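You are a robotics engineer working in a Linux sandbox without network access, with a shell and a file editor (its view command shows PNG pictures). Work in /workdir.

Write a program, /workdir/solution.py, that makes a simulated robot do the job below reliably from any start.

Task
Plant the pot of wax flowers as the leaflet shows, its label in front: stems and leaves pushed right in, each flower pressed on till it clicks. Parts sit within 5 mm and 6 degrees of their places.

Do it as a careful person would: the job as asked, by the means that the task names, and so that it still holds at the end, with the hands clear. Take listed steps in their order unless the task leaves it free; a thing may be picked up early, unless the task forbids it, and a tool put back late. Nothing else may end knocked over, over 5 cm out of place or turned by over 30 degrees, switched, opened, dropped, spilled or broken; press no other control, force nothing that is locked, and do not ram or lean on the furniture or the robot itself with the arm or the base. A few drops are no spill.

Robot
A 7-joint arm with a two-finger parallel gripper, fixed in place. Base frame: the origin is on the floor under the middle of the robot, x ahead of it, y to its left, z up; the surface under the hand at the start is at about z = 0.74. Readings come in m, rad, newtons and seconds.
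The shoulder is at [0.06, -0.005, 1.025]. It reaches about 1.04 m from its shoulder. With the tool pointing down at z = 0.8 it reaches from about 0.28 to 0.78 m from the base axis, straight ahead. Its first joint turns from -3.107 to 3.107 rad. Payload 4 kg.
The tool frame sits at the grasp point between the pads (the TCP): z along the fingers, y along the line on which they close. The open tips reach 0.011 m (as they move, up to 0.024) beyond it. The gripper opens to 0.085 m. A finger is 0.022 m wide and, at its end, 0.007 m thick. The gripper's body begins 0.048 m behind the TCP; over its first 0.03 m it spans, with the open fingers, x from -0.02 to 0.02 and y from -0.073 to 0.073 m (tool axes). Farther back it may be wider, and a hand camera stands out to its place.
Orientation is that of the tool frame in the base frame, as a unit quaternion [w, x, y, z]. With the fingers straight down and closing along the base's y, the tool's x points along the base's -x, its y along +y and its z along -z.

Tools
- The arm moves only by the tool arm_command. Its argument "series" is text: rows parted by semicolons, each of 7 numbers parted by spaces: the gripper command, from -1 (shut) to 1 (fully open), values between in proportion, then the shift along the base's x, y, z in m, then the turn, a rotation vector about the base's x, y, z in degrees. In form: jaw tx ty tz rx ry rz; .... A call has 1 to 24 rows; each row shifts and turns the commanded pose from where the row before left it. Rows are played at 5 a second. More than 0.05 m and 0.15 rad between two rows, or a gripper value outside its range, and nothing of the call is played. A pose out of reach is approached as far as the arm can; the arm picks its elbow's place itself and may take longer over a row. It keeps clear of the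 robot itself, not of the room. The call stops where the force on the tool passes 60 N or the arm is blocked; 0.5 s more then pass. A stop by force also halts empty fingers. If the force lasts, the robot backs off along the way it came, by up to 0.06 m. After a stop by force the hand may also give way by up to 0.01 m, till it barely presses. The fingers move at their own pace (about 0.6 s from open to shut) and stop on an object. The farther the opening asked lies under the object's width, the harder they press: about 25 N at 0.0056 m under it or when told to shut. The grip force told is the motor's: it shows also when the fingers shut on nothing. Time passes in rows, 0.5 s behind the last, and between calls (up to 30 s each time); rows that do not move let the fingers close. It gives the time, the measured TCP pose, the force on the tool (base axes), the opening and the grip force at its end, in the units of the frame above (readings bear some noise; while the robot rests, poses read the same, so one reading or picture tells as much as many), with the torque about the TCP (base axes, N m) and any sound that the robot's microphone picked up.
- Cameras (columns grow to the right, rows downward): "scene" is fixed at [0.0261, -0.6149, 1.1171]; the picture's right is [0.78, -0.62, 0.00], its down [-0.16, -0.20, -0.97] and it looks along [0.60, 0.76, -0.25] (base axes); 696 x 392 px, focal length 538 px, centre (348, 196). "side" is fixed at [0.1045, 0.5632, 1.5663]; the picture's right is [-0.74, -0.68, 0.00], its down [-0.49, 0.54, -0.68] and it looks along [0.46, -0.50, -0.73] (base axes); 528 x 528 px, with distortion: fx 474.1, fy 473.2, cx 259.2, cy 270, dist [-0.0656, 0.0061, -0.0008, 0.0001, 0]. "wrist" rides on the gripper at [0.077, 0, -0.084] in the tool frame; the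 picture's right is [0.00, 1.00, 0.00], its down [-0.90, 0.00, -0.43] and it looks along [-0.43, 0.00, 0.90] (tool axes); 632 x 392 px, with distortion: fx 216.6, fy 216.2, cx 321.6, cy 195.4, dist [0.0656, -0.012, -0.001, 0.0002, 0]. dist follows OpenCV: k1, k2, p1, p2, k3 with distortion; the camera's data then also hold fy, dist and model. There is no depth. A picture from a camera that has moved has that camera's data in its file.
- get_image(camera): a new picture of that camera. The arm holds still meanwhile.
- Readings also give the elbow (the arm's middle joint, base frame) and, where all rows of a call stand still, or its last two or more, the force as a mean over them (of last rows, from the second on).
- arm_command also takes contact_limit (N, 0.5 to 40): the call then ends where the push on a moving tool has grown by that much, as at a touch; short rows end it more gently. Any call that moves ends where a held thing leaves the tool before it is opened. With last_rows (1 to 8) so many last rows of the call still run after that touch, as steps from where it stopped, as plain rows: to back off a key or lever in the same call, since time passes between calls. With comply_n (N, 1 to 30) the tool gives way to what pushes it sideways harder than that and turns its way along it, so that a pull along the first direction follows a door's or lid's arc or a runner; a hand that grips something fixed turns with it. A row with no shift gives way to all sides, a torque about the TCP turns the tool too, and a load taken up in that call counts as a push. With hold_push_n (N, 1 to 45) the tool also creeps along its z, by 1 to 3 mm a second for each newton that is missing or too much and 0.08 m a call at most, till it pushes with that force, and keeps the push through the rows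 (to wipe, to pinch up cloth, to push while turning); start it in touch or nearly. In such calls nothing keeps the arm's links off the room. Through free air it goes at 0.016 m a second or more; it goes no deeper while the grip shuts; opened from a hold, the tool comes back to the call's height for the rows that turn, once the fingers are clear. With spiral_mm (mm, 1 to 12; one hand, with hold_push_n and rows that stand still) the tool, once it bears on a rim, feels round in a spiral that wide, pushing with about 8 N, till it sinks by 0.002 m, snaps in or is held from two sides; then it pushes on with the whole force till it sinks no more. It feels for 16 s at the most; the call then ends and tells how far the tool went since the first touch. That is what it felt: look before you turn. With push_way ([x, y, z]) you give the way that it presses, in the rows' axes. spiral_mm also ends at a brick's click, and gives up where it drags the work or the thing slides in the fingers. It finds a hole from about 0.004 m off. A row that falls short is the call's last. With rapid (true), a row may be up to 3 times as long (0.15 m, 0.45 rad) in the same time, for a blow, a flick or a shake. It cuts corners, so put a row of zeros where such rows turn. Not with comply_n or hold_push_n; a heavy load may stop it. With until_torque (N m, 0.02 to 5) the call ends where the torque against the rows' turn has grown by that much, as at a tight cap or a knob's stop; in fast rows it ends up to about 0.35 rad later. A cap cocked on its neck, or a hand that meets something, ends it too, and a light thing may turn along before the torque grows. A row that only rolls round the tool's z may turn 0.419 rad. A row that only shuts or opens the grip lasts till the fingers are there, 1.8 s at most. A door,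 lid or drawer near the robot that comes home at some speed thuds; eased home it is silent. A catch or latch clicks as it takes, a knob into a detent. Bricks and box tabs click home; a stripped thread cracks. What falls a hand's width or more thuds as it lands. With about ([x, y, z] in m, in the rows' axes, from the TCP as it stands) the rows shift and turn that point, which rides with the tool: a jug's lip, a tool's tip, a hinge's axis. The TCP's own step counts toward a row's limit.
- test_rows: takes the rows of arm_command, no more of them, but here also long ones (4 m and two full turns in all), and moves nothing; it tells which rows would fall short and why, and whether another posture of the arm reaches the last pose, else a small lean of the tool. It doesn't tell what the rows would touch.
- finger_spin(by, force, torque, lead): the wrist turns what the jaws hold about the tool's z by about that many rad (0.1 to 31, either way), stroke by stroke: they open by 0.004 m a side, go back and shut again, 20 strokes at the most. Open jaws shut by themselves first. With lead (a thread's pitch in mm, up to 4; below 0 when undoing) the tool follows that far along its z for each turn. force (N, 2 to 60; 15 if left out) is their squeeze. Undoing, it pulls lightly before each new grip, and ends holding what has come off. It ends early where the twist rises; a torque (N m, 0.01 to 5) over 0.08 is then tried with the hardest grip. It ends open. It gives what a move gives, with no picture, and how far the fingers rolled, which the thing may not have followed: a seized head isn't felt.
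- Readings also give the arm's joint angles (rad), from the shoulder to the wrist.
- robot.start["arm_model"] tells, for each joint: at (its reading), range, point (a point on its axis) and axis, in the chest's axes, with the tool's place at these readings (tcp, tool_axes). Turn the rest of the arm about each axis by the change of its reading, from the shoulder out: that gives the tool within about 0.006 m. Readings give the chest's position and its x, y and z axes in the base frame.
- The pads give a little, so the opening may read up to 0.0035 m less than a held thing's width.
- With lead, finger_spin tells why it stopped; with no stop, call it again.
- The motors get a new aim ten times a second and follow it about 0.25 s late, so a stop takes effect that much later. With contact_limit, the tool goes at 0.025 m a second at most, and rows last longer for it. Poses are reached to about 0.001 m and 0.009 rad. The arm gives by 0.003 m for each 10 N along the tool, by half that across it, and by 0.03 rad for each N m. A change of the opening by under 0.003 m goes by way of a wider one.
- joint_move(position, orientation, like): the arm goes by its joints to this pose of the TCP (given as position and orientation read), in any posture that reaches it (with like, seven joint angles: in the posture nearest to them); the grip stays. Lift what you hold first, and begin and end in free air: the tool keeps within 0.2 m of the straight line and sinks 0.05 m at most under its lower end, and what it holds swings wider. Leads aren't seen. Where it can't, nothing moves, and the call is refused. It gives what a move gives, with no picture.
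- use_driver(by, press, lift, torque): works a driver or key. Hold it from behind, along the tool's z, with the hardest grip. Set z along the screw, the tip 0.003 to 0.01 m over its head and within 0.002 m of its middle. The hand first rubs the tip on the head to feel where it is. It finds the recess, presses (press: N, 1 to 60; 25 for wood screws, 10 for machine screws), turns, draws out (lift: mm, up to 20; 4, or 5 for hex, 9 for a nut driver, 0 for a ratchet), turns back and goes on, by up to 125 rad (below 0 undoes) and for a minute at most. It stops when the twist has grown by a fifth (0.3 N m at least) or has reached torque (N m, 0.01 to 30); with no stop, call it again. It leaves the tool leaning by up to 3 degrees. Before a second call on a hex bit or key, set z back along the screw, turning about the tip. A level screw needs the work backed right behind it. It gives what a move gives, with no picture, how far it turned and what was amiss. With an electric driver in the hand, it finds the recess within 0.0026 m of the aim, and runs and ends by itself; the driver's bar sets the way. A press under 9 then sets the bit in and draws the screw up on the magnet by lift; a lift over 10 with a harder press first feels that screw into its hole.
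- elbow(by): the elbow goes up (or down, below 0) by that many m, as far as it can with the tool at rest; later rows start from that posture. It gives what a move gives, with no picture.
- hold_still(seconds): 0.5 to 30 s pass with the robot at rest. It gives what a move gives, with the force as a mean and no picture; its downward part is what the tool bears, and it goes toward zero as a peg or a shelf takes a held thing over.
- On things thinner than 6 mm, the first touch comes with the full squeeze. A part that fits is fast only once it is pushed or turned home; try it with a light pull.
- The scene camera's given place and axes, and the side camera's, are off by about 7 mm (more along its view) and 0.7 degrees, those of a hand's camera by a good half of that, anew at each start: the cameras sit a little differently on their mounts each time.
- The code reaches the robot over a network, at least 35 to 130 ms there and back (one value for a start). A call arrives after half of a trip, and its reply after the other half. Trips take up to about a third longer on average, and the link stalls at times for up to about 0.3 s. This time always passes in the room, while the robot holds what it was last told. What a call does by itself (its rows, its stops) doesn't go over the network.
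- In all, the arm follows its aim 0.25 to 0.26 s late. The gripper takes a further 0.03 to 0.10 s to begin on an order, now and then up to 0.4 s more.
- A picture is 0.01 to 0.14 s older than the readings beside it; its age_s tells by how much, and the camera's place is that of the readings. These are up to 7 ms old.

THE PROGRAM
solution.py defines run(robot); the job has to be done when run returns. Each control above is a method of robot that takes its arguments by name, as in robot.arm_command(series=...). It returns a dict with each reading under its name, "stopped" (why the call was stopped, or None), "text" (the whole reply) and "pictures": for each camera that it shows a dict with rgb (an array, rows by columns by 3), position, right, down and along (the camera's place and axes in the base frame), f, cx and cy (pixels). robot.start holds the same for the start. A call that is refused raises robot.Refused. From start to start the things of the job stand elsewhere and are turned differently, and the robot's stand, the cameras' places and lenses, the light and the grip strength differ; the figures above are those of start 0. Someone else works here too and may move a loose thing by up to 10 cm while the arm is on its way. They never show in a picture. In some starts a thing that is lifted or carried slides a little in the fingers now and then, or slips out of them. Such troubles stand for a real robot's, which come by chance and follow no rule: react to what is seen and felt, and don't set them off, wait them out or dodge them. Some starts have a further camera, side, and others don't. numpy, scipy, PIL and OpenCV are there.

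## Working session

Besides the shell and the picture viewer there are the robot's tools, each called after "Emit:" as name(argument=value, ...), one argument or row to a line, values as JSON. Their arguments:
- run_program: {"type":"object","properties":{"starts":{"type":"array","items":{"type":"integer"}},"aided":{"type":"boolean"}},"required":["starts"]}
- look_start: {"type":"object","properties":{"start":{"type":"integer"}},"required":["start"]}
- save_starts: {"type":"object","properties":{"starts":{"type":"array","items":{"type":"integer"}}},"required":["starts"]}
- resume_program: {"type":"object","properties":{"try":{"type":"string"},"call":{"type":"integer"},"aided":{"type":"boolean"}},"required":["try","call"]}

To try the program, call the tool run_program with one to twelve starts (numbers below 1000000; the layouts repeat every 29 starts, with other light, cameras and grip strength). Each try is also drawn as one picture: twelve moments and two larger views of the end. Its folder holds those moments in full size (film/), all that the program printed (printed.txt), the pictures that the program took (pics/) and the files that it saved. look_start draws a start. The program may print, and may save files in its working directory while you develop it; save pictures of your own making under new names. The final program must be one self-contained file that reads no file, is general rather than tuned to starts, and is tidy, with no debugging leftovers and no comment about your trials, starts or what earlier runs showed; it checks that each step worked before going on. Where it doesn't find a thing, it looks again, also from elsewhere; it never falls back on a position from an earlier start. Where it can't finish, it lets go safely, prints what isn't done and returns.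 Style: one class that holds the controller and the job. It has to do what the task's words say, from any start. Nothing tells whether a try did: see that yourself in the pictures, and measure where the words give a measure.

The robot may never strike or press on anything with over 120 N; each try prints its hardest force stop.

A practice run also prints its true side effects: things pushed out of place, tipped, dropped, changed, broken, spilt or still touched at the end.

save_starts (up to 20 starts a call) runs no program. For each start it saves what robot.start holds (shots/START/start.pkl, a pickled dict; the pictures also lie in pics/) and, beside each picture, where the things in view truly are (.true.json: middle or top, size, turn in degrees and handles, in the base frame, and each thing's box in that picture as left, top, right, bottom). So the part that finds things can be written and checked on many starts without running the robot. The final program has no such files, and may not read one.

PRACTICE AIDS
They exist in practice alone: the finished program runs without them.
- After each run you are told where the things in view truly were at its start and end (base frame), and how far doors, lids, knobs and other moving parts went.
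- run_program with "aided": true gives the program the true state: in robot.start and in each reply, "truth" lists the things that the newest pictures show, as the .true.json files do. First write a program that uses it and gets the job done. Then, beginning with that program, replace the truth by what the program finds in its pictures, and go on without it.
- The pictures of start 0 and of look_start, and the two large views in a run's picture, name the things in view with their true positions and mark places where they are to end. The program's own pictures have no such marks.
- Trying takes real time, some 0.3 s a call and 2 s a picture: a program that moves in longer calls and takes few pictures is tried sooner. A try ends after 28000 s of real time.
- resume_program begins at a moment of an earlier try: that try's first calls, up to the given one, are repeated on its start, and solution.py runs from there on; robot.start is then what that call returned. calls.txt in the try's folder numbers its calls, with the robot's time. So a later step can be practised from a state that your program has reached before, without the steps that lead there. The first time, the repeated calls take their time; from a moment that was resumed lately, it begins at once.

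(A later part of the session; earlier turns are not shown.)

Emit:
run_program(
  starts=[1,2,4,5,6,9,10,12,13,16,18,19],
  aided=true,
)

```text
start 1: the program ran to its end; ended at 193 s after 118 calls; force stops 0; side effects: posy stem is still touched; picture: runs/028_start1/film.png
truly, at the start (base frame, m): clay flower pot middle [0.496, 0.157, 0.777], turned -93.0 degrees; short stem middle [0.582, 0.345, 0.789], turned -90.0 degrees; short stem middle [0.582, 0.295, 0.789], turned -90.0 degrees; medium stem middle [0.638, 0.37, 0.806], turned -90.0 degrees; medium stem middle [0.638, 0.32, 0.806], turned -90.0 degrees; long stem middle [0.64, 0.421, 0.824], turned -90.0 degrees; leaf pick middle [0.46, 0.378, 0.745], turned -85.0 degrees; leaf pick middle [0.73, 0.244, 0.745], turned 143.0 degrees; pink peony head middle [0.706, 0.134, 0.755], turned 127.0 degrees; blue blossom head middle [0.399, -0.046, 0.752], turned -127.0 degrees; orange succulent head middle [0.692, -0.088, 0.755], turned -62.0 degrees; white daisy head middle [0.481, 0.005, 0.75], turned 12.0 degrees; red rose head middle [0.638, -0.179, 0.759], turned -68.0 degrees; stem holder middle [0.61, 0.345, 0.756], turned -90.0 degrees
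truly, at the end (base frame, m): clay flower pot middle [0.506, 0.154, 0.777], turned -74.0 degrees; short stem middle [0.582, 0.345, 0.789], turned -90.0 degrees; short stem middle [0.582, 0.295, 0.789], turned -90.0 degrees; medium stem middle [0.638, 0.37, 0.806], turned -90.0 degrees; medium stem middle [0.638, 0.32, 0.806], turned -90.0 degrees; long stem middle [0.505, 0.153, 0.897], turned -80.0 degrees; leaf pick middle [0.46, 0.378, 0.745], turned -85.0 degrees; leaf pick middle [0.73, 0.244, 0.745], turned 143.0 degrees; pink peony head middle [0.706, 0.134, 0.755], turned 127.0 degrees; blue blossom head middle [0.399, -0.046, 0.752], turned -127.0 degrees; orange succulent head middle [0.692, -0.088, 0.755], turned -62.0 degrees; white daisy head middle [0.481, 0.005, 0.75], turned 12.0 degrees; red rose head middle [0.638, -0.179, 0.759], turned -68.0 degrees; stem holder middle [0.61, 0.345, 0.756], turned -90.0 degrees; flower pot leaflet middle [0.869, 0.11, 0.873], turned -90.0 degrees
CRASH

start 2: the program ran to its end; ended at 156 s after 96 calls; force stops 0; side effects: posy stem is still touched; picture: runs/028_start2/film.png
truly, at the start (base frame, m): clay flower pot middle [0.671, 0.154, 0.777], turned 6.0 degrees; short stem middle [0.513, 0.374, 0.789], turned -82.0 degrees; short stem middle [0.52, 0.324, 0.789], turned -82.0 degrees; medium stem middle [0.565, 0.407, 0.806], turned -82.0 degrees; medium stem middle [0.572, 0.357, 0.806], turned -82.0 degrees; long stem middle [0.559, 0.457, 0.824], turned -82.0 degrees; leaf pick middle [0.696, 0.353, 0.745], turned 68.0 degrees; leaf pick middle [0.494, 0.012, 0.745], turned -146.0 degrees; pink peony head middle [0.595, -0.004, 0.755], turned 98.0 degrees; blue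 blossom head middle [0.702, -0.272, 0.752], turned 38.0 degrees; orange succulent head middle [0.591, -0.178, 0.755], turned 28.0 degrees; white daisy head middle [0.682, 0.032, 0.75], turned 106.0 degrees; red rose head middle [0.597, -0.083, 0.759], turned 139.0 degrees; flower pot leaflet middle [0.869, 0.11, 0.873], turned -90.0 degrees; stem holder middle [0.541, 0.378, 0.756], turned -82.0 degrees
truly, at the end (base frame, m): clay flower pot middle [0.677, 0.156, 0.777], turned -79.0 degrees; short stem middle [0.513, 0.374, 0.789], turned -82.0 degrees; short stem middle [0.52, 0.324, 0.789], turned -82.0 degrees; medium stem middle [0.565, 0.407, 0.806], turned -82.0 degrees; medium stem middle [0.572, 0.357, 0.806], turned -82.0 degrees; long stem middle [0.676, 0.156, 0.897], turned -101.0 degrees; leaf pick middle [0.696, 0.353, 0.745], turned 68.0 degrees; leaf pick middle [0.494, 0.012, 0.745], turned -146.0 degrees; pink peony head middle [0.595, -0.004, 0.755], turned 98.0 degrees; blue blossom head middle [0.702, -0.272, 0.752], turned 38.0 degrees; orange succulent head middle [0.591, -0.178, 0.755], turned 28.0 degrees; white daisy head middle [0.682, 0.032, 0.75], turned 106.0 degrees; red rose head middle [0.597, -0.083, 0.759], turned 139.0 degrees; flower pot leaflet middle [0.869, 0.11, 0.873], turned -90.0 degrees; stem holder middle [0.541, 0.378, 0.756], turned -82.0 degrees
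CRASH

start 4: the program ran to its end; ended at 186 s after 115 calls; force stops 0; side effects: posy stem is still touched; picture: runs/028_start4/film.png
truly, at the start (base frame, m): clay flower pot middle [0.6, -0.09, 0.777], turned -90.0 degrees; short stem middle [0.531, 0.177, 0.789], turned -75.0 degrees; short stem middle [0.544, 0.129, 0.789], turned -75.0 degrees; medium stem middle [0.578, 0.216, 0.806], turned -75.0 degrees; medium stem middle [0.591, 0.168, 0.806], turned -75.0 degrees; long stem middle [0.567, 0.265, 0.824], turned -75.0 degrees; leaf pick middle [0.481, -0.1, 0.745], turned 15.0 degrees; leaf pick middle [0.726, 0.172, 0.745], turned -77.0 degrees; pink peony head middle [0.545, -0.521, 0.755], turned 90.0 degrees; blue blossom head middle [0.7, -0.04, 0.752], turned -6.0 degrees; orange succulent head middle [0.572, -0.408, 0.755], turned -15.0 degrees; white daisy head middle [0.588, -0.267, 0.75], turned 61.0 degrees; red rose head middle [0.686, -0.29, 0.759], turned 22.0 degrees; stem holder middle [0.558, 0.185, 0.756], turned -75.0 degrees
truly, at the end (base frame, m): clay flower pot middle [0.602, -0.091, 0.777], turned -98.0 degrees; short stem middle [0.531, 0.177, 0.789], turned -75.0 degrees; short stem middle [0.544, 0.129, 0.789], turned -75.0 degrees; medium stem middle [0.578, 0.216, 0.806], turned -75.0 degrees; medium stem middle [0.591, 0.168, 0.806], turned -75.0 degrees; long stem middle [0.602, -0.091, 0.898], turned -85.0 degrees; leaf pick middle [0.509, -0.328, 0.745], turned -126.0 degrees; leaf pick middle [0.726, 0.172, 0.745], turned -77.0 degrees; pink peony head middle [0.545, -0.521, 0.755], turned 90.0 degrees; blue blossom head middle [0.7, -0.04, 0.752], turned -6.0 degrees; orange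 succulent head middle [0.572, -0.408, 0.755], turned -15.0 degrees; white daisy head middle [0.588, -0.267, 0.75], turned 61.0 degrees; red rose head middle [0.686, -0.29, 0.759], turned 22.0 degrees; flower pot leaflet middle [0.867, -0.145, 0.873], turned -90.0 degrees; stem holder middle [0.558, 0.185, 0.756], turned -75.0 degrees
CRASH

start 5: the program ran to its end; ended at 195 s after 119 calls; force stops 0; side effects: posy stem is still touched; picture: runs/028_start5/film.png
truly, at the start (base frame, m): clay flower pot middle [0.624, 0.128, 0.777], turned -68.0 degrees; short stem middle [0.523, 0.395, 0.789], turned -98.0 degrees; short stem middle [0.517, 0.345, 0.789], turned -98.0 degrees; medium stem middle [0.582, 0.412, 0.806], turned -98.0 degrees; medium stem middle [0.575, 0.362, 0.806], turned -98.0 degrees; long stem middle [0.591, 0.462, 0.824], turned -98.0 degrees; leaf pick middle [0.432, 0.21, 0.745], turned -140.0 degrees; leaf pick middle [0.813, 0.368, 0.745], turned -79.0 degrees; pink peony head middle [0.395, -0.15, 0.755], turned -179.0 degrees; blue blossom head middle [0.578, -0.241, 0.752], turned 120.0 degrees; orange succulent head middle [0.623, -0.153, 0.755], turned 94.0 degrees; white daisy head middle [0.56, -0.038, 0.75], turned 24.0 degrees; red rose head middle [0.694, -0.06, 0.759], turned 131.0 degrees
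truly, at the end (base frame, m): clay flower pot middle [0.629, 0.133, 0.777], turned -76.0 degrees; short stem middle [0.523, 0.395, 0.789], turned -98.0 degrees; short stem middle [0.517, 0.345, 0.789], turned -98.0 degrees; medium stem middle [0.582, 0.412, 0.806], turned -98.0 degrees; medium stem middle [0.575, 0.362, 0.806], turned -98.0 degrees; long stem middle [0.631, 0.135, 0.89], turned -88.0 degrees; leaf pick middle [0.432, 0.21, 0.745], turned -140.0 degrees; leaf pick middle [0.813, 0.368, 0.745], turned -79.0 degrees; pink peony head middle [0.395, -0.15, 0.755], turned -179.0 degrees; blue blossom head middle [0.578, -0.241, 0.752], turned 120.0 degrees; orange succulent head middle [0.623, -0.153, 0.755], turned 94.0 degrees; white daisy head middle [0.56, -0.038, 0.75], turned 24.0 degrees; red rose head middle [0.694, -0.06, 0.759], turned 131.0 degrees; flower pot leaflet middle [0.869, 0.11, 0.873], turned -90.0 degrees; stem holder middle [0.551, 0.391, 0.756], turned -98.0 degrees
CRASH

start 6: the program ran to its end; ended at 221 s after 143 calls; force stops 0; side effects: posy stem is still touched; picture: runs/028_start6/film.png
truly, at the start (base frame, m): clay flower pot middle [0.59, -0.115, 0.777], turned 90.0 degrees; short stem middle [0.634, 0.122, 0.789], turned -74.0 degrees; short stem middle [0.647, 0.074, 0.789], turned -74.0 degrees; medium stem middle [0.68, 0.162, 0.806], turned -74.0 degrees; medium stem middle [0.694, 0.114, 0.806], turned -74.0 degrees; long stem middle [0.668, 0.211, 0.824], turned -74.0 degrees; leaf pick middle [0.804, 0.19, 0.745], turned 96.0 degrees; leaf pick middle [0.694, -0.044, 0.745], turned -53.0 degrees; pink peony head middle [0.46, -0.198, 0.755], turned 11.0 degrees; blue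 blossom head middle [0.505, -0.328, 0.752], turned -135.0 degrees; orange succulent head middle [0.54, -0.238, 0.755], turned -167.0 degrees; white daisy head middle [0.697, -0.383, 0.75], turned -151.0 degrees; red rose head middle [0.458, -0.092, 0.759], turned -170.0 degrees; stem holder middle [0.66, 0.13, 0.756], turned -74.0 degrees
truly, at the end (base frame, m): clay flower pot middle [0.605, -0.12, 0.777], turned -103.0 degrees; short stem middle [0.634, 0.122, 0.789], turned -74.0 degrees; short stem middle [0.647, 0.074, 0.789], turned -74.0 degrees; medium stem middle [0.68, 0.162, 0.806], turned -74.0 degrees; medium stem middle [0.694, 0.114, 0.806], turned -74.0 degrees; long stem middle [0.605, -0.119, 0.897], turned -104.0 degrees; leaf pick middle [0.804, 0.19, 0.745], turned 96.0 degrees; leaf pick middle [0.545, 0.062, 0.745], turned -83.0 degrees; pink peony head middle [0.46, -0.198, 0.755], turned 11.0 degrees; blue blossom head middle [0.505, -0.328, 0.752], turned -135.0 degrees; orange succulent head middle [0.54, -0.238, 0.755], turned -167.0 degrees; white daisy head middle [0.697, -0.383, 0.75], turned -151.0 degrees; red rose head middle [0.458, -0.092, 0.759], turned -170.0 degrees; flower pot leaflet middle [0.869, -0.09, 0.873], turned -90.0 degrees; stem holder middle [0.66, 0.13, 0.756], turned -74.0 degrees
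CRASH

start 9: the program ran to its end; ended at 182 s after 120 calls; force stops 0; side effects: posy stem is still touched; picture: runs/028_start9/film.png
truly, at the start (base frame, m): clay flower pot middle [0.649, -0.207, 0.777], turned -7.0 degrees; short stem middle [0.547, 0.016, 0.789], turned -73.0 degrees; short stem middle [0.562, -0.032, 0.789], turned -73.0 degrees; medium stem middle [0.593, 0.057, 0.806], turned -73.0 degrees; medium stem middle [0.608, 0.009, 0.806], turned -73.0 degrees; long stem middle [0.58, 0.106, 0.824], turned -73.0 degrees; leaf pick middle [0.732, -0.05, 0.745], turned 13.0 degrees; leaf pick middle [0.547, -0.159, 0.745], turned -4.0 degrees; pink peony head middle [0.773, -0.45, 0.755], turned -80.0 degrees; blue blossom head middle [0.454, -0.283, 0.752], turned -122.0 degrees; orange succulent head middle [0.595, -0.405, 0.755], turned -138.0 degrees; white daisy head middle [0.737, -0.349, 0.75], turned 81.0 degrees; red rose head middle [0.436, -0.458, 0.759], turned -126.0 degrees; stem holder middle [0.574, 0.024, 0.756], turned -73.0 degrees
truly, at the end (base frame, m): clay flower pot middle [0.657, -0.208, 0.777], turned -112.0 degrees; short stem middle [0.547, 0.016, 0.789], turned -73.0 degrees; short stem middle [0.562, -0.032, 0.789], turned -73.0 degrees; medium stem middle [0.593, 0.057, 0.806], turned -73.0 degrees; medium stem middle [0.608, 0.009, 0.806], turned -73.0 degrees; long stem middle [0.656, -0.209, 0.896], turned -103.0 degrees; leaf pick middle [0.732, -0.05, 0.745], turned 13.0 degrees; leaf pick middle [0.487, -0.152, 0.745], turned -65.0 degrees; pink peony head middle [0.773, -0.45, 0.755], turned -80.0 degrees; blue blossom head middle [0.454, -0.283, 0.752], turned -122.0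 degrees; orange succulent head middle [0.595, -0.405, 0.755], turned -138.0 degrees; white daisy head middle [0.737, -0.349, 0.75], turned 81.0 degrees; red rose head middle [0.436, -0.458, 0.759], turned -126.0 degrees; flower pot leaflet middle [0.919, -0.24, 0.873], turned -90.0 degrees; stem holder middle [0.574, 0.024, 0.756], turned -73.0 degrees
CRASH

start 10: the program ran to its end; ended at 161 s after 105 calls; force stops 0; side effects: posy stem is still touched; picture: runs/028_start10/film.png
truly, at the start (base frame, m): clay flower pot middle [0.706, 0.124, 0.777], turned 14.0 degrees; short stem middle [0.566, 0.355, 0.789], turned -67.0 degrees; short stem middle [0.585, 0.309, 0.789], turned -67.0 degrees; medium stem middle [0.608, 0.4, 0.806], turned -67.0 degrees; medium stem middle [0.627, 0.354, 0.806], turned -67.0 degrees; long stem middle [0.59, 0.447, 0.824], turned -67.0 degrees; leaf pick middle [0.68, 0.279, 0.745], turned 134.0 degrees; leaf pick middle [0.519, 0.062, 0.745], turned 89.0 degrees; pink peony head middle [0.547, -0.297, 0.755], turned 68.0 degrees; blue blossom head middle [0.803, -0.237, 0.752], turned -56.0 degrees; orange succulent head middle [0.756, -0.096, 0.755], turned 177.0 degrees; white daisy head middle [0.722, -0.013, 0.75], turned -146.0 degrees; red rose head middle [0.671, -0.164, 0.759], turned -28.0 degrees
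truly, at the end (base frame, m): clay flower pot middle [0.714, 0.125, 0.777], turned -84.0 degrees; short stem middle [0.566, 0.355, 0.789], turned -67.0 degrees; short stem middle [0.585, 0.309, 0.789], turned -67.0 degrees; medium stem middle [0.608, 0.4, 0.806], turned -67.0 degrees; medium stem middle [0.627, 0.354, 0.806], turned -67.0 degrees; long stem middle [0.713, 0.123, 0.895], turned -84.0 degrees; leaf pick middle [0.68, 0.279, 0.745], turned 134.0 degrees; leaf pick middle [0.519, 0.062, 0.745], turned 89.0 degrees; pink peony head middle [0.547, -0.297, 0.755], turned 68.0 degrees; blue blossom head middle [0.803, -0.237, 0.752], turned -56.0 degrees; orange succulent head middle [0.756, -0.096, 0.755], turned 177.0 degrees; white daisy head middle [0.722, -0.013, 0.75], turned -146.0 degrees; red rose head middle [0.671, -0.164, 0.759], turned -28.0 degrees; flower pot leaflet middle [0.969, 0.11, 0.873], turned -90.0 degrees; stem holder middle [0.592, 0.366, 0.756], turned -67.0 degrees
CRASH

start 12: the program ran to its end; ended at 147 s after 99 calls; force stops 0; side effects: posy stem is still touched; picture: runs/028_start12/film.png
truly, at the start (base frame, m): clay flower pot middle [0.596, 0.144, 0.777], turned -178.0 degrees; short stem middle [0.582, 0.345, 0.789], turned -90.0 degrees; short stem middle [0.582, 0.295, 0.789], turned -90.0 degrees; medium stem middle [0.638, 0.37, 0.806], turned -90.0 degrees; medium stem middle [0.638, 0.32, 0.806], turned -90.0 degrees; long stem middle [0.64, 0.421, 0.824], turned -90.0 degrees; leaf pick middle [0.431, 0.324, 0.745], turned -173.0 degrees; leaf pick middle [0.582, 0.524, 0.745], turned 57.0 degrees; pink peony head middle [0.66, 0.005, 0.755], turned 18.0 degrees; blue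 blossom head middle [0.706, 0.13, 0.752], turned 76.0 degrees; orange succulent head middle [0.446, 0.096, 0.755], turned 167.0 degrees; white daisy head middle [0.434, -0.225, 0.75], turned -125.0 degrees; red rose head middle [0.713, -0.115, 0.759], turned 33.0 degrees; stem holder middle [0.61, 0.345, 0.756], turned -90.0 degrees
truly, at the end (base frame, m): clay flower pot middle [0.603, 0.146, 0.777], turned -72.0 degrees; short stem middle [0.582, 0.345, 0.789], turned -90.0 degrees; short stem middle [0.582, 0.295, 0.789], turned -90.0 degrees; medium stem middle [0.638, 0.37, 0.806], turned -90.0 degrees; medium stem middle [0.638, 0.32, 0.806], turned -90.0 degrees; long stem middle [0.601, 0.144, 0.896], turned -89.0 degrees; leaf pick middle [0.431, 0.324, 0.745], turned -173.0 degrees; leaf pick middle [0.582, 0.524, 0.745], turned 57.0 degrees; pink peony head middle [0.66, 0.005, 0.755], turned 18.0 degrees; blue blossom head middle [0.706, 0.13, 0.752], turned 76.0 degrees; orange succulent head middle [0.446, 0.096, 0.755], turned 167.0 degrees; white daisy head middle [0.434, -0.225, 0.75], turned -125.0 degrees; red rose head middle [0.713, -0.115, 0.759], turned 33.0 degrees; stem holder middle [0.61, 0.345, 0.756], turned -90.0 degrees; flower pot leaflet middle [0.869, 0.11, 0.873], turned -90.0 degrees
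CRASH

start 13: the program ran to its end; ended at 296 s after 186 calls; force stops 0; side effects: posy stem is still touched; picture: runs/028_start13/film.png
truly, at the start (base frame, m): clay flower pot middle [0.63, 0.233, 0.777], turned 10.0 degrees; short stem middle [0.493, 0.425, 0.789], turned -92.0 degrees; short stem middle [0.491, 0.375, 0.789], turned -92.0 degrees; medium stem middle [0.549, 0.448, 0.806], turned -92.0 degrees; medium stem middle [0.548, 0.398, 0.806], turned -92.0 degrees; long stem middle [0.553, 0.498, 0.824], turned -92.0 degrees; leaf pick middle [0.666, 0.374, 0.745], turned -72.0 degrees; leaf pick middle [0.699, 0.526, 0.745], turned -20.0 degrees; pink peony head middle [0.431, -0.155, 0.755], turned -136.0 degrees; blue blossom head middle [0.56, 0.049, 0.752], turned 160.0 degrees; orange succulent head middle [0.664, -0.019, 0.755], turned 59.0 degrees; white daisy head middle [0.451, 0.207, 0.75], turned -7.0 degrees; red rose head middle [0.575, -0.095, 0.759], turned -45.0 degrees
truly, at the end (base frame, m): clay flower pot middle [0.64, 0.239, 0.777], turned -68.0 degrees; short stem middle [0.493, 0.425, 0.789], turned -92.0 degrees; short stem middle [0.491, 0.375, 0.789], turned -92.0 degrees; medium stem middle [0.55, 0.448, 0.806], turned -92.0 degrees; medium stem middle [0.548, 0.398, 0.806], turned -92.0 degrees; long stem middle [0.64, 0.238, 0.895], turned -117.0 degrees; leaf pick middle [0.666, 0.374, 0.745], turned -72.0 degrees; leaf pick middle [0.699, 0.526, 0.745], turned -20.0 degrees; pink peony head middle [0.431, -0.155, 0.755], turned -136.0 degrees; blue blossom head middle [0.56, 0.049, 0.752], turned 160.0 degrees; orange succulent head middle [0.664, -0.019, 0.755], turned 59.0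 degrees; white daisy head middle [0.451, 0.207, 0.75], turned -7.0 degrees; red rose head middle [0.575, -0.095, 0.759], turned -45.0 degrees; flower pot leaflet middle [0.871, 0.209, 0.873], turned -90.0 degrees; stem holder middle [0.521, 0.424, 0.756], turned -92.0 degrees
CRASH

start 16: the program ran to its end; ended at 176 s after 107 calls; force stops 0; side effects: posy stem is still touched; picture: runs/028_start16/film.png
truly, at the start (base frame, m): clay flower pot middle [0.625, 0.154, 0.777], turned 14.0 degrees; short stem middle [0.534, 0.389, 0.789], turned -106.0 degrees; short stem middle [0.52, 0.341, 0.789], turned -106.0 degrees; medium stem middle [0.594, 0.398, 0.806], turned -106.0 degrees; medium stem middle [0.581, 0.349, 0.806], turned -106.0 degrees; long stem middle [0.61, 0.446, 0.824], turned -106.0 degrees; leaf pick middle [0.592, -0.057, 0.745], turned -57.0 degrees; leaf pick middle [0.485, 0.184, 0.745], turned -134.0 degrees; pink peony head middle [0.462, 0.037, 0.755], turned -113.0 degrees; blue blossom head middle [0.441, -0.295, 0.752], turned -39.0 degrees; orange succulent head middle [0.344, -0.01, 0.755], turned 125.0 degrees; white daisy head middle [0.717, -0.092, 0.75], turned -85.0 degrees; red rose head middle [0.565, -0.189, 0.759], turned 30.0 degrees; stem holder middle [0.56, 0.381, 0.756], turned -106.0 degrees
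truly, at the end (base frame, m): clay flower pot middle [0.636, 0.157, 0.777], turned -80.0 degrees; short stem middle [0.534, 0.389, 0.789], turned -106.0 degrees; short stem middle [0.52, 0.341, 0.789], turned -106.0 degrees; medium stem middle [0.594, 0.397, 0.806], turned -106.0 degrees; medium stem middle [0.581, 0.349, 0.806], turned -106.0 degrees; long stem middle [0.635, 0.155, 0.897], turned -116.0 degrees; leaf pick middle [0.592, -0.057, 0.745], turned -57.0 degrees; leaf pick middle [0.485, 0.184, 0.745], turned -134.0 degrees; pink peony head middle [0.462, 0.037, 0.755], turned -113.0 degrees; blue blossom head middle [0.441, -0.295, 0.752], turned -39.0 degrees; orange succulent head middle [0.344, -0.01, 0.755], turned 125.0 degrees; white daisy head middle [0.717, -0.092, 0.75], turned -85.0 degrees; red rose head middle [0.565, -0.189, 0.759], turned 30.0 degrees; flower pot leaflet middle [0.869, 0.11, 0.873], turned -90.0 degrees; stem holder middle [0.56, 0.381, 0.756], turned -106.0 degrees
CRASH

start 18: the program ran to its end; ended at 156 s after 101 calls; force stops 0; side effects: posy stem is still touched; picture: runs/028_start18/film.png
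truly, at the start (base frame, m): clay flower pot middle [0.643, -0.188, 0.777], turned -178.0 degrees; short stem middle [0.632, -0.005, 0.789], turned -90.0 degrees; short stem middle [0.632, -0.055, 0.789], turned -90.0 degrees; medium stem middle [0.688, 0.02, 0.806], turned -90.0 degrees; medium stem middle [0.688, -0.03, 0.806], turned -90.0 degrees; long stem middle [0.69, 0.071, 0.824], turned -90.0 degrees; leaf pick middle [0.632, 0.145, 0.745], turned -85.0 degrees; leaf pick middle [0.528, -0.097, 0.745], turned 177.0 degrees; pink peony head middle [0.511, -0.31, 0.755], turned -33.0 degrees; blue blossom head middle [0.533, -0.425, 0.752], turned -50.0 degrees; orange succulent head middle [0.698, -0.611, 0.755], turned -74.0 degrees; white daisy head middle [0.515, -0.526, 0.75], turned -86.0 degrees; red rose head middle [0.639, -0.312, 0.759], turned -84.0 degrees; stem holder middle [0.66, -0.005, 0.756], turned -90.0 degrees
truly, at the end (base frame, m): clay flower pot middle [0.649, -0.192, 0.777], turned -105.0 degrees; short stem middle [0.632, -0.005, 0.789], turned -90.0 degrees; short stem middle [0.632, -0.055, 0.789], turned -90.0 degrees; medium stem middle [0.688, 0.02, 0.806], turned -90.0 degrees; medium stem middle [0.688, -0.03, 0.806], turned -90.0 degrees; long stem middle [0.648, -0.192, 0.896], turned -100.0 degrees; leaf pick middle [0.632, 0.145, 0.745], turned -85.0 degrees; leaf pick middle [0.528, -0.097, 0.745], turned 177.0 degrees; pink peony head middle [0.511, -0.31, 0.755], turned -33.0 degrees; blue blossom head middle [0.533, -0.425, 0.752], turned -50.0 degrees; orange succulent head middle [0.698, -0.611, 0.755], turned -74.0 degrees; white daisy head middle [0.515, -0.526, 0.75], turned -86.0 degrees; red rose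 head middle [0.639, -0.312, 0.759], turned -84.0 degrees; flower pot leaflet middle [0.858, -0.24, 0.873], turned -86.0 degrees; stem holder middle [0.66, -0.005, 0.756], turned -90.0 degrees
CRASH

start 19: the program ran to its end; ended at 204 s after 121 calls; force stops 0; side effects: posy stem is still touched; picture: runs/028_start19/film.png
truly, at the start (base frame, m): clay flower pot middle [0.608, 0.069, 0.777], turned 87.0 degrees; short stem middle [0.558, 0.265, 0.789], turned -71.0 degrees; short stem middle [0.574, 0.217, 0.789], turned -71.0 degrees; medium stem middle [0.604, 0.306, 0.806], turned -71.0 degrees; medium stem middle [0.619, 0.259, 0.806], turned -71.0 degrees; long stem middle [0.589, 0.355, 0.824], turned -71.0 degrees; leaf pick middle [0.73, 0.169, 0.745], turned 20.0 degrees; leaf pick middle [0.408, 0.148, 0.745], turned 23.0 degrees; pink peony head middle [0.66, -0.199, 0.755], turned 170.0 degrees; blue blossom head middle [0.473, -0.069, 0.752], turned 31.0 degrees; orange succulent head middle [0.386, -0.056, 0.755], turned 4.0 degrees; white daisy head middle [0.578, -0.055, 0.75], turned 9.0 degrees; red rose head middle [0.612, -0.279, 0.759], turned 114.0 degrees; stem holder middle [0.585, 0.274, 0.756], turned -71.0 degrees
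truly, at the end (base frame, m): clay flower pot middle [0.622, 0.071, 0.777], turned -85.0 degrees; short stem middle [0.558, 0.265, 0.789], turned -71.0 degrees; short stem middle [0.574, 0.217, 0.789], turned -71.0 degrees; medium stem middle [0.604, 0.306, 0.806], turned -71.0 degrees; medium stem middle [0.619, 0.259, 0.806], turned -71.0 degrees; long stem middle [0.621, 0.072, 0.897], turned -102.0 degrees; leaf pick middle [0.73, 0.169, 0.745], turned 20.0 degrees; leaf pick middle [0.408, 0.148, 0.745], turned 23.0 degrees; pink peony head middle [0.66, -0.199, 0.755], turned 170.0 degrees; blue blossom head middle [0.473, -0.069, 0.752], turned 31.0 degrees; orange succulent head middle [0.386, -0.056, 0.755], turned 4.0 degrees; white daisy head middle [0.578, -0.055, 0.75], turned 9.0 degrees; red rose head middle [0.612, -0.279, 0.759], turned 114.0 degrees; flower pot leaflet middle [0.869, 0.06, 0.873], turned -90.0 degrees; stem holder middle [0.585, 0.274, 0.756], turned -71.0 degrees
CRASH
```

```bash
cd /workdir; ls runs | tail -20; tail -20 runs/028_start1/log.txt; cat dev/harness.py; cat mk.sh; wc -l src/*
```

```text
026_start3
026_start4
026_start5
026_start9
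027_start0
027_start32
027_start44
027_start57
028_start1
028_start10
028_start12
028_start13
028_start16
028_start18
028_start19
028_start2
028_start4
028_start5
028_start6
028_start9
  File "solution.py", line 1715, in plant
    if not self.persist(self.carry_out, *step):
           ~~~~~~~~~~~~^^^^^^^^^^^^^^^^^^^^^^^
  File "solution.py", line 1700, in persist
    if task(*details):
       ~~~~^^^^^^^^^^
  File "solution.py", line 1672, in carry_out
    self.fit(*stem_step(name))
    ~~~~~~~~^^^^^^^^^^^^^^^^^^
  File "solution.py", line 1658, in fit
    self.crown(name, views) if head else self.insert(name)
                                         ~~~~~~~~~~~^^^^^^
  File "solution.py", line 1479, in insert
    if any(self.press(place + axis * short, axes, axis, force, 0.0 if short else 0.004) < 0.004 for force in (3, 5)):
       ~~~^^^^^^^^^^^^^^^^^^^^^^^^^^^^^^^^^^^^^^^^^^^^^^^^^^^^^^^^^^^^^^^^^^^^^^^^^^^^^^^^^^^^^^^^^^^^^^^^^^^^^^^^^^
  File "solution.py", line 1479, in <genexpr>
    if any(self.press(place + axis * short, axes, axis, force, 0.0 if short else 0.004) < 0.004 for force in (3, 5)):
           ~~~~~~~~~~^^^^^^^^^^^^^^^^^^^^^^^^^^^^^^^^^^^^^^^^^^^^^^^^^^^^^^^^^^^^^^^^^^
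TypeError: Logged.press() takes 5 positional arguments but 6 were given



import pickle,builtins,time,traceback,inspect
_log=open('log.txt','w')
def log(*a): builtins.print(*a,file=_log,flush=True)
def print(*a): log('##',*a)
np.set_printoptions(precision=4,suppress=True,linewidth=200)
NAMES={'red rose head':'red head','pink peony head':'pink head','orange succulent head':'orange head','blue blossom head':'blue head','white daisy head':'white head','leaf pick':'leaf'}
def mm(v): return '['+' '.join('%.1f'%(x*1000) for x in v)+']'
class Rec:
    def __init__(s,robot):
        s.r=robot; s.start=robot.start; s.Refused=robot.Refused; s.f=open('replies.pkl','wb'); s.n=0; s.pics=0; s.put('start',{},robot.start)
    def put(s,name,k,o):
        if isinstance(o,dict) and o.get('pictures'): o=dict(o,pictures={c:{a:b for a,b in p.items() if a!='rgb'} for c,p in o['pictures'].items()})
        pickle.dump((name,k,o),s.f); s.f.flush()
    def __getattr__(s,name):
        def call(**k):
            s.n+=1; s.pics+=name=='get_image'
            try: o=getattr(s.r,name)(**k)
            except s.Refused as e: s.put(name,k,str(e)); log('  refused',name,str(e)[:80]); raise
            s.put(name,k,o); return o
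        return call
class Logged(Florist):
    T=[]; known={}
    def look(s):
        v=super().look(); v.n=s.robot.pics; s.T=[dict(t,kind=NAMES.get(t['name'],t['name'])) for t in s.state.get('truth') or []]
        s.seen=getattr(s,'seen',[])[-40:]+[s.T]
        return v
    def near(s,kind,c,back=1):
        for T in [sum(s.seen[-back:],[])]:
            L=[t for t in T if t['kind']==kind]
            if L: return min(L,key=lambda t:np.linalg.norm(t['centre']-c))
    def err(s,kind,foot,axis,back=1,F=np.eye(3)):
        c=foot+axis*LENGTH[kind]/2; t=s.near(kind,c,back)
        if t is None: return '(no truth)'
        d=c-t['centre']; tl=np.degrees(np.arccos(np.clip(axis[2],-1,1)))
        return '%s%s tilt %.0f/%.0f'%('!!' if np.linalg.norm(d)>0.005 or abs(tl-t['tilt'])>8 else '',mm(d@F),tl,t['tilt'])+(' yaw %.0f'%(wrap(np.arctan2(axis[1],axis[0])+np.pi/2-t['yaw']*DEG)/DEG) if t['tilt']>45 else '')
    def poterr(s,p,y):
        L=[t for t in s.T if 'clay' in t['name']]
        return '(no truth)' if not L else '%s %.1f'%(mm(p-np.r_[L[0]['centre'][:2],0.8133]),wrap(y-L[0]['yaw']*DEG)/DEG)
    def at(s): return 't%.0f c%d p%d'%(s.state['time_s'],s.robot.n,s.robot.pics)
    def take(s,r):
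        super().take(r); st=s.state['stopped']
        if st and 'as was asked' not in st: log('  !! stop',s.at(),st[:90])
        H=[l for l in s.state['text'].split('\n') if 'heard' in l]
        if H: log('  ',s.at(),H)
    def swing(s,g):
        super().swing(g)
        if np.abs(s.joints-g).max()>0.2: log('  !! posture off',g,s.joints)
    def find_parts(s,V):
        r=super().find_parts(V); log(' found',len(s.loose),r,s.at(),len(V),'views')
        for p in s.loose:
            e=s.err(p.kind,p.foot,p.axis,len(V))
            if '!!' in e or len(s.planted): log('   ',p.kind,p.steady,p.foot.round(3),e)
        return r
    def debug(s,tag,*a):
        if tag=='pot fit': log('  pot fit',s.poterr(a[0],a[1]*DEG),a[2],mm(a[3]),s.at())
        elif tag=='pot tracked': log('    pot %s %.2f'%(s.poterr(a[0].place,np.arctan2(a[0].axes[1,0],a[0].axes[0,0])),a[1]),s.at())
        elif tag=='inspected': log('  inspected',a[0].kind,a[0].steady,s.err(a[0].kind,a[0].foot,a[0].axis),'%.2f'%a[1],a[2],s.at())
        elif tag=='tracked': log('    tracked',s.err(a[0].kind,a[0].foot,a[0].axis,1,s.axes),'%.2f moved %.1f'%(a[1],a[2]*1000),s.at())
        elif tag=='hold': log('    hold %.2f slide %.0f swing %.0f'%(a[0],a[1]*1000,a[2]),a[3].round(1))
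        elif tag=='drift': log('    drift %.1f %.2f'%a)
        elif tag in('verify','stem top','blade'):
            st,b,su=a[:3]
            if b is not None:
                f,ax=s.seat(*st); F=s.axes if tag=='stem top' else frame(ax,level(s.pot_yaw+SOCKETS[st[1]][0]+np.pi/2))
                log('   ',tag,st[0],'%.2f'%su,'top off',mm((b.place-f+(b.axes[:,2]-ax)*LENGTH[st[0]])@F),'err',s.err(st[0],b.place,b.axes[:,2],1,F),s.at())
        elif tag=='blade error':
            f,ax=s.seat('leaf',a[0]); t=s.near('leaf',f+ax*.06)
            log('  blade error %.1f proud %.1f'%(a[1],a[2]*1000),t and ('true yaw %.0f'%(wrap(2*(t['yaw']*DEG-s.pot_yaw))/2/DEG),mm((t['centre']-f-ax*.059)@frame(ax,ACROSS))))
        elif tag in('inside','label','pot score'): log('   ',tag,np.round(a,2))
        elif tag in('leaflet','holder'): log('   ',tag,'%.2f'%a[0])
        elif tag=='setback': log('  ',s.at())
    def inhand(s):
        h=s.held; log('    inhand',s.err(h.kind,s.tcp+s.axes@h.foot,s.axes@h.axis,1,s.axes),'w',s.state['width'])
    def track_hold(s,v):
        try: super().track_hold(v)
        finally: s.inhand()
    def pick(s,part,w):
        log(part.kind,s.at(),'lean %.0f'%(np.arctan2(-w.hold.axis[0],-w.hold.axis[2])/DEG),'at %.3f skew %.0f room %.1f cost %.1f'%(w.hold.at,w.skew/DEG,w.room*1000,w.cost)); super().pick(part,w)
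    def set_down(s,r): log('  set down',r.foot.round(3),r.axis.round(2),s.at()); super().set_down(r)
    def move_pot(s,a,sh): log('move pot %.0f'%(a/DEG),mm(sh),s.at()); super().move_pot(a,sh)
    def hover(s,name):
        w=super().hover(name); log('  fit',name,'room %.1f cost %.1f'%(w.room*1000,w.cost)); return w
    def press(s,p,R,a,F,**k):
        e0=s.tcp-p+(s.axes-R)@s.held.foot; r=super().press(p,R,a,F,**k); e=s.tcp-p+(s.axes-R)@s.held.foot; f=frame(a,R[:,1]); log('  press',F,mm(e0@f),mm(e@f),s.state['ft_force'],bool(s.state['stopped'])); return r

def run(robot):
    s=Logged(Rec(robot))
    try: s.work(); log('END',s.at())
    except Exception: log(traceback.format_exc()); builtins.print('CRASH')
#!/bin/bash
cd /workdir; cat src/a_head.py src/b_arm.py src/c_plan.py src/d_see.py src/e_job.py dev/harness.py > solution.py; python -m py_compile solution.py; python -m pyflakes solution.py 2>/dev/null | head
  211 src/a_head.py
  141 src/b_arm.py
  265 src/c_plan.py
  750 src/d_see.py
  365 src/e_job.py
 1732 total
```

```bash
cd /workdir; cat src/a_head.py src/b_arm.py
```

```text
"""Plants the pot of wax flowers as its leaflet shows, guided by the wrist camera.

Lengths are in metres and angles in radians. A part is described by its foot
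(the end that goes into a socket or onto a stem) and its axis (foot to top).
A hold is the same pair, given in the tool frame.
"""
from contextlib import suppress
from itertools import islice, product
from types import SimpleNamespace

import cv2
import numpy as np
from scipy.ndimage import binary_fill_holes, map_coordinates
from scipy.spatial import cKDTree
from scipy.spatial.distance import cdist
from scipy.spatial.transform import Rotation

DEG = np.pi / 180
UP = np.array([0.0, 0.0, 1.0])
ACROSS = np.array([0.0, 1.0, 0.0])
SHIFTS, TURNS = np.eye(12)[:3], np.eye(12)[3:6]
MOUNT_ERRORS = np.eye(12)[6:] * np.repeat([[0.004], [0.007]], 3, axis=0)

# The leaflet's steps; left and right are as seen when facing the label.
STEPS = [
    ("long stem", "centre"),
    ("medium stem", "back left"), ("medium stem", "back right"),
    ("short stem", "front left"), ("short stem", "front right"),
    ("blue head", "front right"), ("pink head", "front left"),
    ("white head", "back right"), ("orange head", "back left"),
    ("red head", "centre"),
    ("leaf", "left"), ("leaf", "right"),
]

# Bearing from the pot's right, distance from its middle, outward tilt.
SOCKETS = {
    "centre": (0.0, 0.0, 0.0),
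    "right": (0.0, 0.042, 25 * DEG),
    "back right": (45 * DEG, 0.028, 14 * DEG),
    "back left": (135 * DEG, 0.028, 14 * DEG),
    "left": (180 * DEG, 0.042, 25 * DEG),
    "front left": (225 * DEG, 0.028, 14 * DEG),
    "front right": (315 * DEG, 0.028, 14 * DEG),
}
POT_HEIGHT, RIM_OUTER, RIM_INNER, RING = 0.0733, 0.060, 0.0537, 0.0064
SOIL_DEPTH, SOCKET_DEPTH, PEG, HOLDER_FLOOR = 0.0053, 0.0315, 0.006, 0.006
LEAFLET, HOLDER, BOX_HEIGHT = (0.42, 0.193, 0.265), (0.2, 0.105, 0.032), 0.09    # width, depth, height
ROD, COLLAR, PETALS, BASE, BASE_HEIGHT = 0.003, 0.0065, 0.0225, 0.012, 0.009
# The petals of each head: distances from its foot, with their radius there.
PETAL_SHAPE = {"red head": ((0.009, 0.011), (0.026, 0.02), (0.035, 0.014)),
               "pink head": ((0.01, 0.0165), (0.017, 0.021), (0.02, 0.02), (0.028, 0.007)),
               "orange head": ((0.012, 0.017), (0.017, 0.0195), (0.022, 0.016), (0.03, 0.003)),
               "blue head": ((0.0095, 0.0145), (0.0205, 0.0215), (0.023, 0.005)),
               "white head": ((0.011, 0.013), (0.015, 0.023), (0.019, 0.018))}

# A stem's collar and peg, likewise, from its top.
COLLAR_SHAPE = ((-0.023, 0.0028), (-0.0156, 0.0063), (-0.0052, 0.0063))
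PEG_SHAPE = ((-0.006, 0.002), (0.0, 0.002))

# Length of each part, and how far from its foot it is gripped.
LENGTH = {"long stem": 0.156, "medium stem": 0.121, "short stem": 0.086, "leaf": 0.118,
          "red head": 0.039, "pink head": 0.030, "orange head": 0.030,
          "blue head": 0.024, "white head": 0.020}
GRIP_AT = {"long stem": 0.143, "medium stem": 0.108, "short stem": 0.073, "leaf": 0.058,
           "red head": 0.024, "pink head": 0.019, "orange head": 0.019,
           "blue head": 0.018, "white head": 0.017}

# By family: width where it is gripped, and the jaws' opening to take it and to let it go.
WIDTH = {"stem": 0.013, "head": 0.045, "leaf": 0.006}
TAKING = {"stem": 0.026, "head": 0.062, "leaf": 0.018}
LEAVING = {"stem": 0.022, "head": 0.054, "leaf": 0.014}
RESTING = {"stem": 0.005, "head": PETALS, "leaf": 0.005}    # height of its middle when it lies
LEAF_SHORT = 0.015                                          # a leaf is first set in only this far from home
BLADE_AT, BLADE_SIZE = 0.092, np.array([0.016, 0.005, 0.026])
# Where to aim, try by try, when a part does not go in. The camera leaves a rod's foot in doubt along x only.
ROD_NUDGES = 0.0025 * np.outer([0, 0, 1, -1, 2, -2], [1, 0, 0])
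HEAD_NUDGES = 0.001 * np.array([[0, 0, 0], [0, 0, 0], [2, 0, 0], [-2, 0, 0], [1, 2, 0], [-1, -2, 0], [-1, 2, 0], [1, -2, 0]])
TRIES = 14                                                  # at one task, before it is given up

# Hue and strength of each colour, in the plane of log(red / green) and log(blue / green).
TINTS = {"red head": (9 * DEG, 1.4), "pink head": (27 * DEG, 0.55), "orange head": (-45 * DEG, 0.67),
         "blue head": (138 * DEG, 0.58), "clay": (-33 * DEG, 0.6), "wood": (-59 * DEG, 0.3)}

# Rows of views over the table: distance from the robot, pitch, bearings from the pot (in degrees).
SURVEY = ((0.55, 104, (39, 13, -13, -39)), (0.66, 86, (-39, -13, 13, 39)), (0.36, 80, (42, 14, -14, -42)))
CAMERA_AT = np.array([0.077, 0.0, -0.084])
CAMERA_PITCH = 25.5 * DEG
REACHES = (5, 2.5, 1.5, 1)                                  # pixels within which edges are sought, pass by pass
WIDE_REACHES = (10,) + REACHES
CELL, CELLS = 0.003, 440                                    # the grid on which the table is mapped


def unit(vector):
    return np.asarray(vector, float) / np.linalg.norm(vector)


def level(bearing):
    """The horizontal direction with this bearing."""
    return np.array([np.cos(bearing), np.sin(bearing), 0.0])


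def turn(rotation_vector):
    return cv2.Rodrigues(np.asarray(rotation_vector, float))[0]


def wrap(angle):
    return (angle + np.pi) % (2 * np.pi) - np.pi


def frame(z, y):
    """Axes (as columns) with this z, and y as near as can be to the one given."""
    z = unit(z)
    y = unit(y - z * (y @ z))
    return np.column_stack([np.cross(y, z), y, z])


def pivot(arm, way):
    """Shift and turn of a body that turns about way through the point at arm from its origin."""
    return np.r_[np.cross(arm, way), way]


def circle(centre, axis, radius, count):
    axes = frame(axis, np.array([0.31, 0.95, 0.02]))
    angles = np.arange(count) * 2 * np.pi / count
    return centre + radius * np.c_[np.cos(angles), np.sin(angles)] @ axes[:, :2].T


def ramp(values, low, high):
    """0 at low, 1 at high, and even in between."""
    return np.clip((values - low) / (high - low), 0, 1)


def blur(picture, sigma):
    return cv2.GaussianBlur(picture, (0, 0), sigma)


def disc(radius):
    """A round kernel on the grid."""
    reach = int(radius / CELL)
    return (np.hypot(*np.mgrid[-reach:reach + 1, -reach:reach + 1]) * CELL <= radius).astype(np.uint8)


def ring_mean(plan, inner, outer):
    """For each cell of a plan, the mean over a ring around it."""
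    kernel = disc(outer).astype(np.float32)
    cv2.circle(kernel, (len(kernel) // 2,) * 2, int(inner / CELL), 0, -1)
    return cv2.filter2D(plan, -1, kernel / kernel.sum())


def summit(plan):
    return np.unravel_index(plan.argmax(), plan.shape)


def sample(picture, pixels):
    """A picture's values at these pixels; 0 outside it."""
    return map_coordinates(picture, [pixels[..., 1], pixels[..., 0]], order=1, output=np.float32)


def family(kind):
    return kind.split()[-1]


def loose_part(kind, foot, axis, steady=False):
    """A steady part is known to stand or lie squarely; any other keeps the close views that fix its pose."""
    return SimpleNamespace(kind=kind, foot=foot, axis=axis, steady=steady, views=[])


def stem_step(name):
    """The step that plants the stem in this socket."""
    return next(step for step in STEPS if step[1] == name)


class Setback(Exception):
    """A step did not go as planned."""


class NoWay(Setback):
    """The arm cannot get to a place."""


class Florist:
    """The controller and the job."""

    def __init__(self, robot):
        self.robot = robot
        self.state = robot.start
        model = robot.start["arm_model"]
        joints = np.vstack([np.array(model["point"])[[1, 3, 5]], model["tcp"]])
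        self.links = np.linalg.norm(np.diff(joints, axis=0), axis=1)
        self.shoulder = np.r_[model["point"][0][:2], joints[0, 2]] + robot.start["chest position"]
        self.limits = np.array(model["range"]).T
        self.opening = robot.start["width"]
        self.mount = np.zeros(6)        # wrist camera's error: shift and turn
        self.mount_doubt = 1.0
        self.white = np.full(3, 150.0)  # colour of the table
        self.corner = None              # of the grid
        self.table = 0.74
        self.pot = None                 # middle of the rim
        self.home = None                # where the pot belongs
        self.pot_yaw = 0.0              # bearing of the pot's right-hand side
        self.backdrop = self.holder = np.empty((0, 4))    # leaflet and boxes, stem holder: as spheres
        self.field = None               # the cells of the grid where parts can be
        self.bare = np.empty((0, 3))    # points of open table
        self.loose = []
        self.planted = []
        self.pushed = set()             # the sockets whose leaves have been pushed home
        self.held = None
        self.way_out = UP               # along which the hand can leave the work
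        self.clicks = self.surveys = 0
        self.pot_lost = self.stale = True    # whether the pot, and whether anything, has to be looked for

    # ------------------------------------------------------------------ the arm

    @property
    def tcp(self):
        return np.array(self.state["position"], float)

    @property
    def axes(self):
        return Rotation.from_quat(np.roll(self.state["orientation"], -1)).as_matrix()

    @property
    def joints(self):
        return np.array(self.state["joint angles"], float)

    def outward(self, point):
        """Bearing of a point from the arm's first joint."""
        return np.arctan2(point[1] - self.shoulder[1], point[0] - self.shoulder[0])

    def forward(self, joints):
        """Tool pose at these joint angles."""
        axes, place = np.eye(3), self.shoulder
        for roll, pitch, link in zip(joints[:6:2] * [1, -1, -1], joints[1::2], self.links):
            axes = axes @ turn(UP * roll) @ turn(ACROSS * pitch)
            place = place + axes[:, 2] * link
        return place, axes @ turn(UP * (np.pi - joints[6]))

    def inverse(self, place, axes, wrist):
        """Joint angles with the elbow up and the wrist bent to that side (+1, -1), or None."""
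        upper, fore, hand = self.links
        reach = place - axes[:, 2] * hand - self.shoulder
        bend = (reach @ reach - upper ** 2 - fore ** 2) / (2 * upper * fore)
        if abs(bend) > 0.97 or np.hypot(*reach[:2]) < 0.235:
            return None
        base, elbow = np.arctan2(reach[1], reach[0]), np.arccos(bend)
        shoulder = (np.arctan2(np.hypot(*reach[:2]), reach[2])
                    - np.arctan2(fore * np.sin(elbow), upper + fore * bend))
        rest = (turn(UP * base) @ turn(ACROSS * (shoulder + elbow))).T @ axes * [-1, -1, 1]
        joints = np.array([base, shoulder, 0.0, elbow,
                           -np.arctan2(wrist * rest[1, 2], wrist * rest[0, 2]),
                           wrist * np.arccos(np.clip(rest[2, 2], -1, 1)),
                           -np.arctan2(wrist * rest[2, 1], -wrist * rest[2, 0])])
        return joints if self.play(joints) > 0.05 else None

    def play(self, joints):
        """How far the nearest joint is from its limit."""
        return min((joints - self.limits[0]).min(), (self.limits[1] - joints).min())

    def take(self, reply):
        """Keeps a reply's readings and counts the clicks heard."""
        self.state = reply
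        self.clicks += any(line.startswith("heard") and ("snap" in line or "click" in line)
                           for line in reply["text"].splitlines())

    def command(self, rows, **options):
        """Plays rows of (shift, turn) at the present opening."""
        jaw = np.clip(self.opening / 0.0425 - 1, -1, 1)
        series = ";".join(" ".join(f"{v:.5f}" for v in (jaw, *row[:3], *row[3:] / DEG))
                          for row in np.asarray(rows, float))
        self.take(self.robot.arm_command(series=series, **options))

    def grip(self, opening):
        self.opening = opening
        self.command(np.zeros((1, 6)))

    def slide(self, place, axes=None, step=0.02, **options):
        """Moves the tool in a straight line; tells whether it went all the way."""
        twist = np.zeros(3) if axes is None else Rotation.from_matrix(axes @ self.axes.T).as_rotvec()
        shift = place - self.tcp
        count = int(max(np.linalg.norm(shift) / step, np.linalg.norm(twist) / 0.1)) + 1
        for done in range(0, count, 24):
            self.command([np.r_[shift, twist] / count] * min(24, count - done), **options)
            if self.state["stopped"]:
                return False
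        return True

    def settle(self, place, axes, within=0.002):
        """Slides to a pose in free air and corrects what error is left at the working end."""
        end = np.zeros(3) if self.held is None else self.held.foot
        for _ in range(3):
            self.slide(place, axes)
            error = np.linalg.norm(self.tcp - place + (self.axes - axes) @ end)
            if error < within:
                return
        if error > 0.004:
            raise Setback("the arm did not get to its place")

    def swing(self, goal):
        """Moves by the joints, in legs short enough to stay near the checked path."""
        start = self.joints
        legs = list(np.linspace(start, goal, int(np.abs(goal - start)[:6].max() / 0.8) + 2)[1:])
        while legs:
            place, axes = self.forward(legs[0])
            try:
                self.take(self.robot.joint_move(
                    position=place.tolist(), like=legs[0].tolist(),
                    orientation=np.roll(Rotation.from_matrix(axes).as_quat(), 1).tolist()))
            except self.robot.Refused:
                if np.abs(legs[0] - self.joints).max() < 0.05:
                    raise NoWay("a move was refused")
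                legs.insert(0, (self.joints + legs[0]) / 2)
                continue
            if np.linalg.norm(self.tcp - place) > 0.02:
                raise Setback("the arm was stopped on its way")
            legs.pop(0)

    def lifted(self, joints, height):
        """The posture with the tool that much higher, drawn in where it would be out of reach."""
        place, axes = self.forward(joints)
        for pull in (0.0, 0.03, 0.06, 0.1, 0.15, -0.05, -0.1) if height > 0 else ():
            higher = self.inverse(place + UP * height - level(self.outward(place)) * pull,
                                  axes, np.sign(joints[5]))
            if higher is not None and np.abs(higher - joints).max() < 1.5:
                return higher
        return joints

    def travel(self, goal):
        """Goes to a posture, rising on the way as far as it takes to keep clear of everything."""
        things, start, self.way_out = self.obstacles(), self.joints, UP

        def room(first, last):
            count = int(np.abs(last - first).max() / 0.04) + 2
            return min(self.clearance(*self.forward(joints), self.opening, things, self.held)
                       for joints in np.linspace(first, last, min(count, 40)))

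        heights = (0.0, 0.06, 0.12, 0.2)
        ups, downs = ([self.lifted(end, h) for h in heights] for end in (start, goal))
        leave, arrive = [room(start, up) for up in ups], [room(down, goal) for down in downs]
        best, route = -np.inf, None
        for i, j in sorted(product(range(len(heights)), repeat=2), key=sum):
            margin = min(leave[i] - 0.7 * min(leave[0], 0.03), arrive[j] - 0.7 * min(arrive[0], 0.03),
                         room(ups[i], downs[j]) - 0.04)
            if margin > best:
                best, route = margin, (ups[i], downs[j], goal)
            if margin >= 0:
                break
        if best < -0.032:
            raise NoWay("no free way was found")
        for joints in route:
            if np.abs(joints - self.joints).max() > 0.02:
                self.swing(joints)
```

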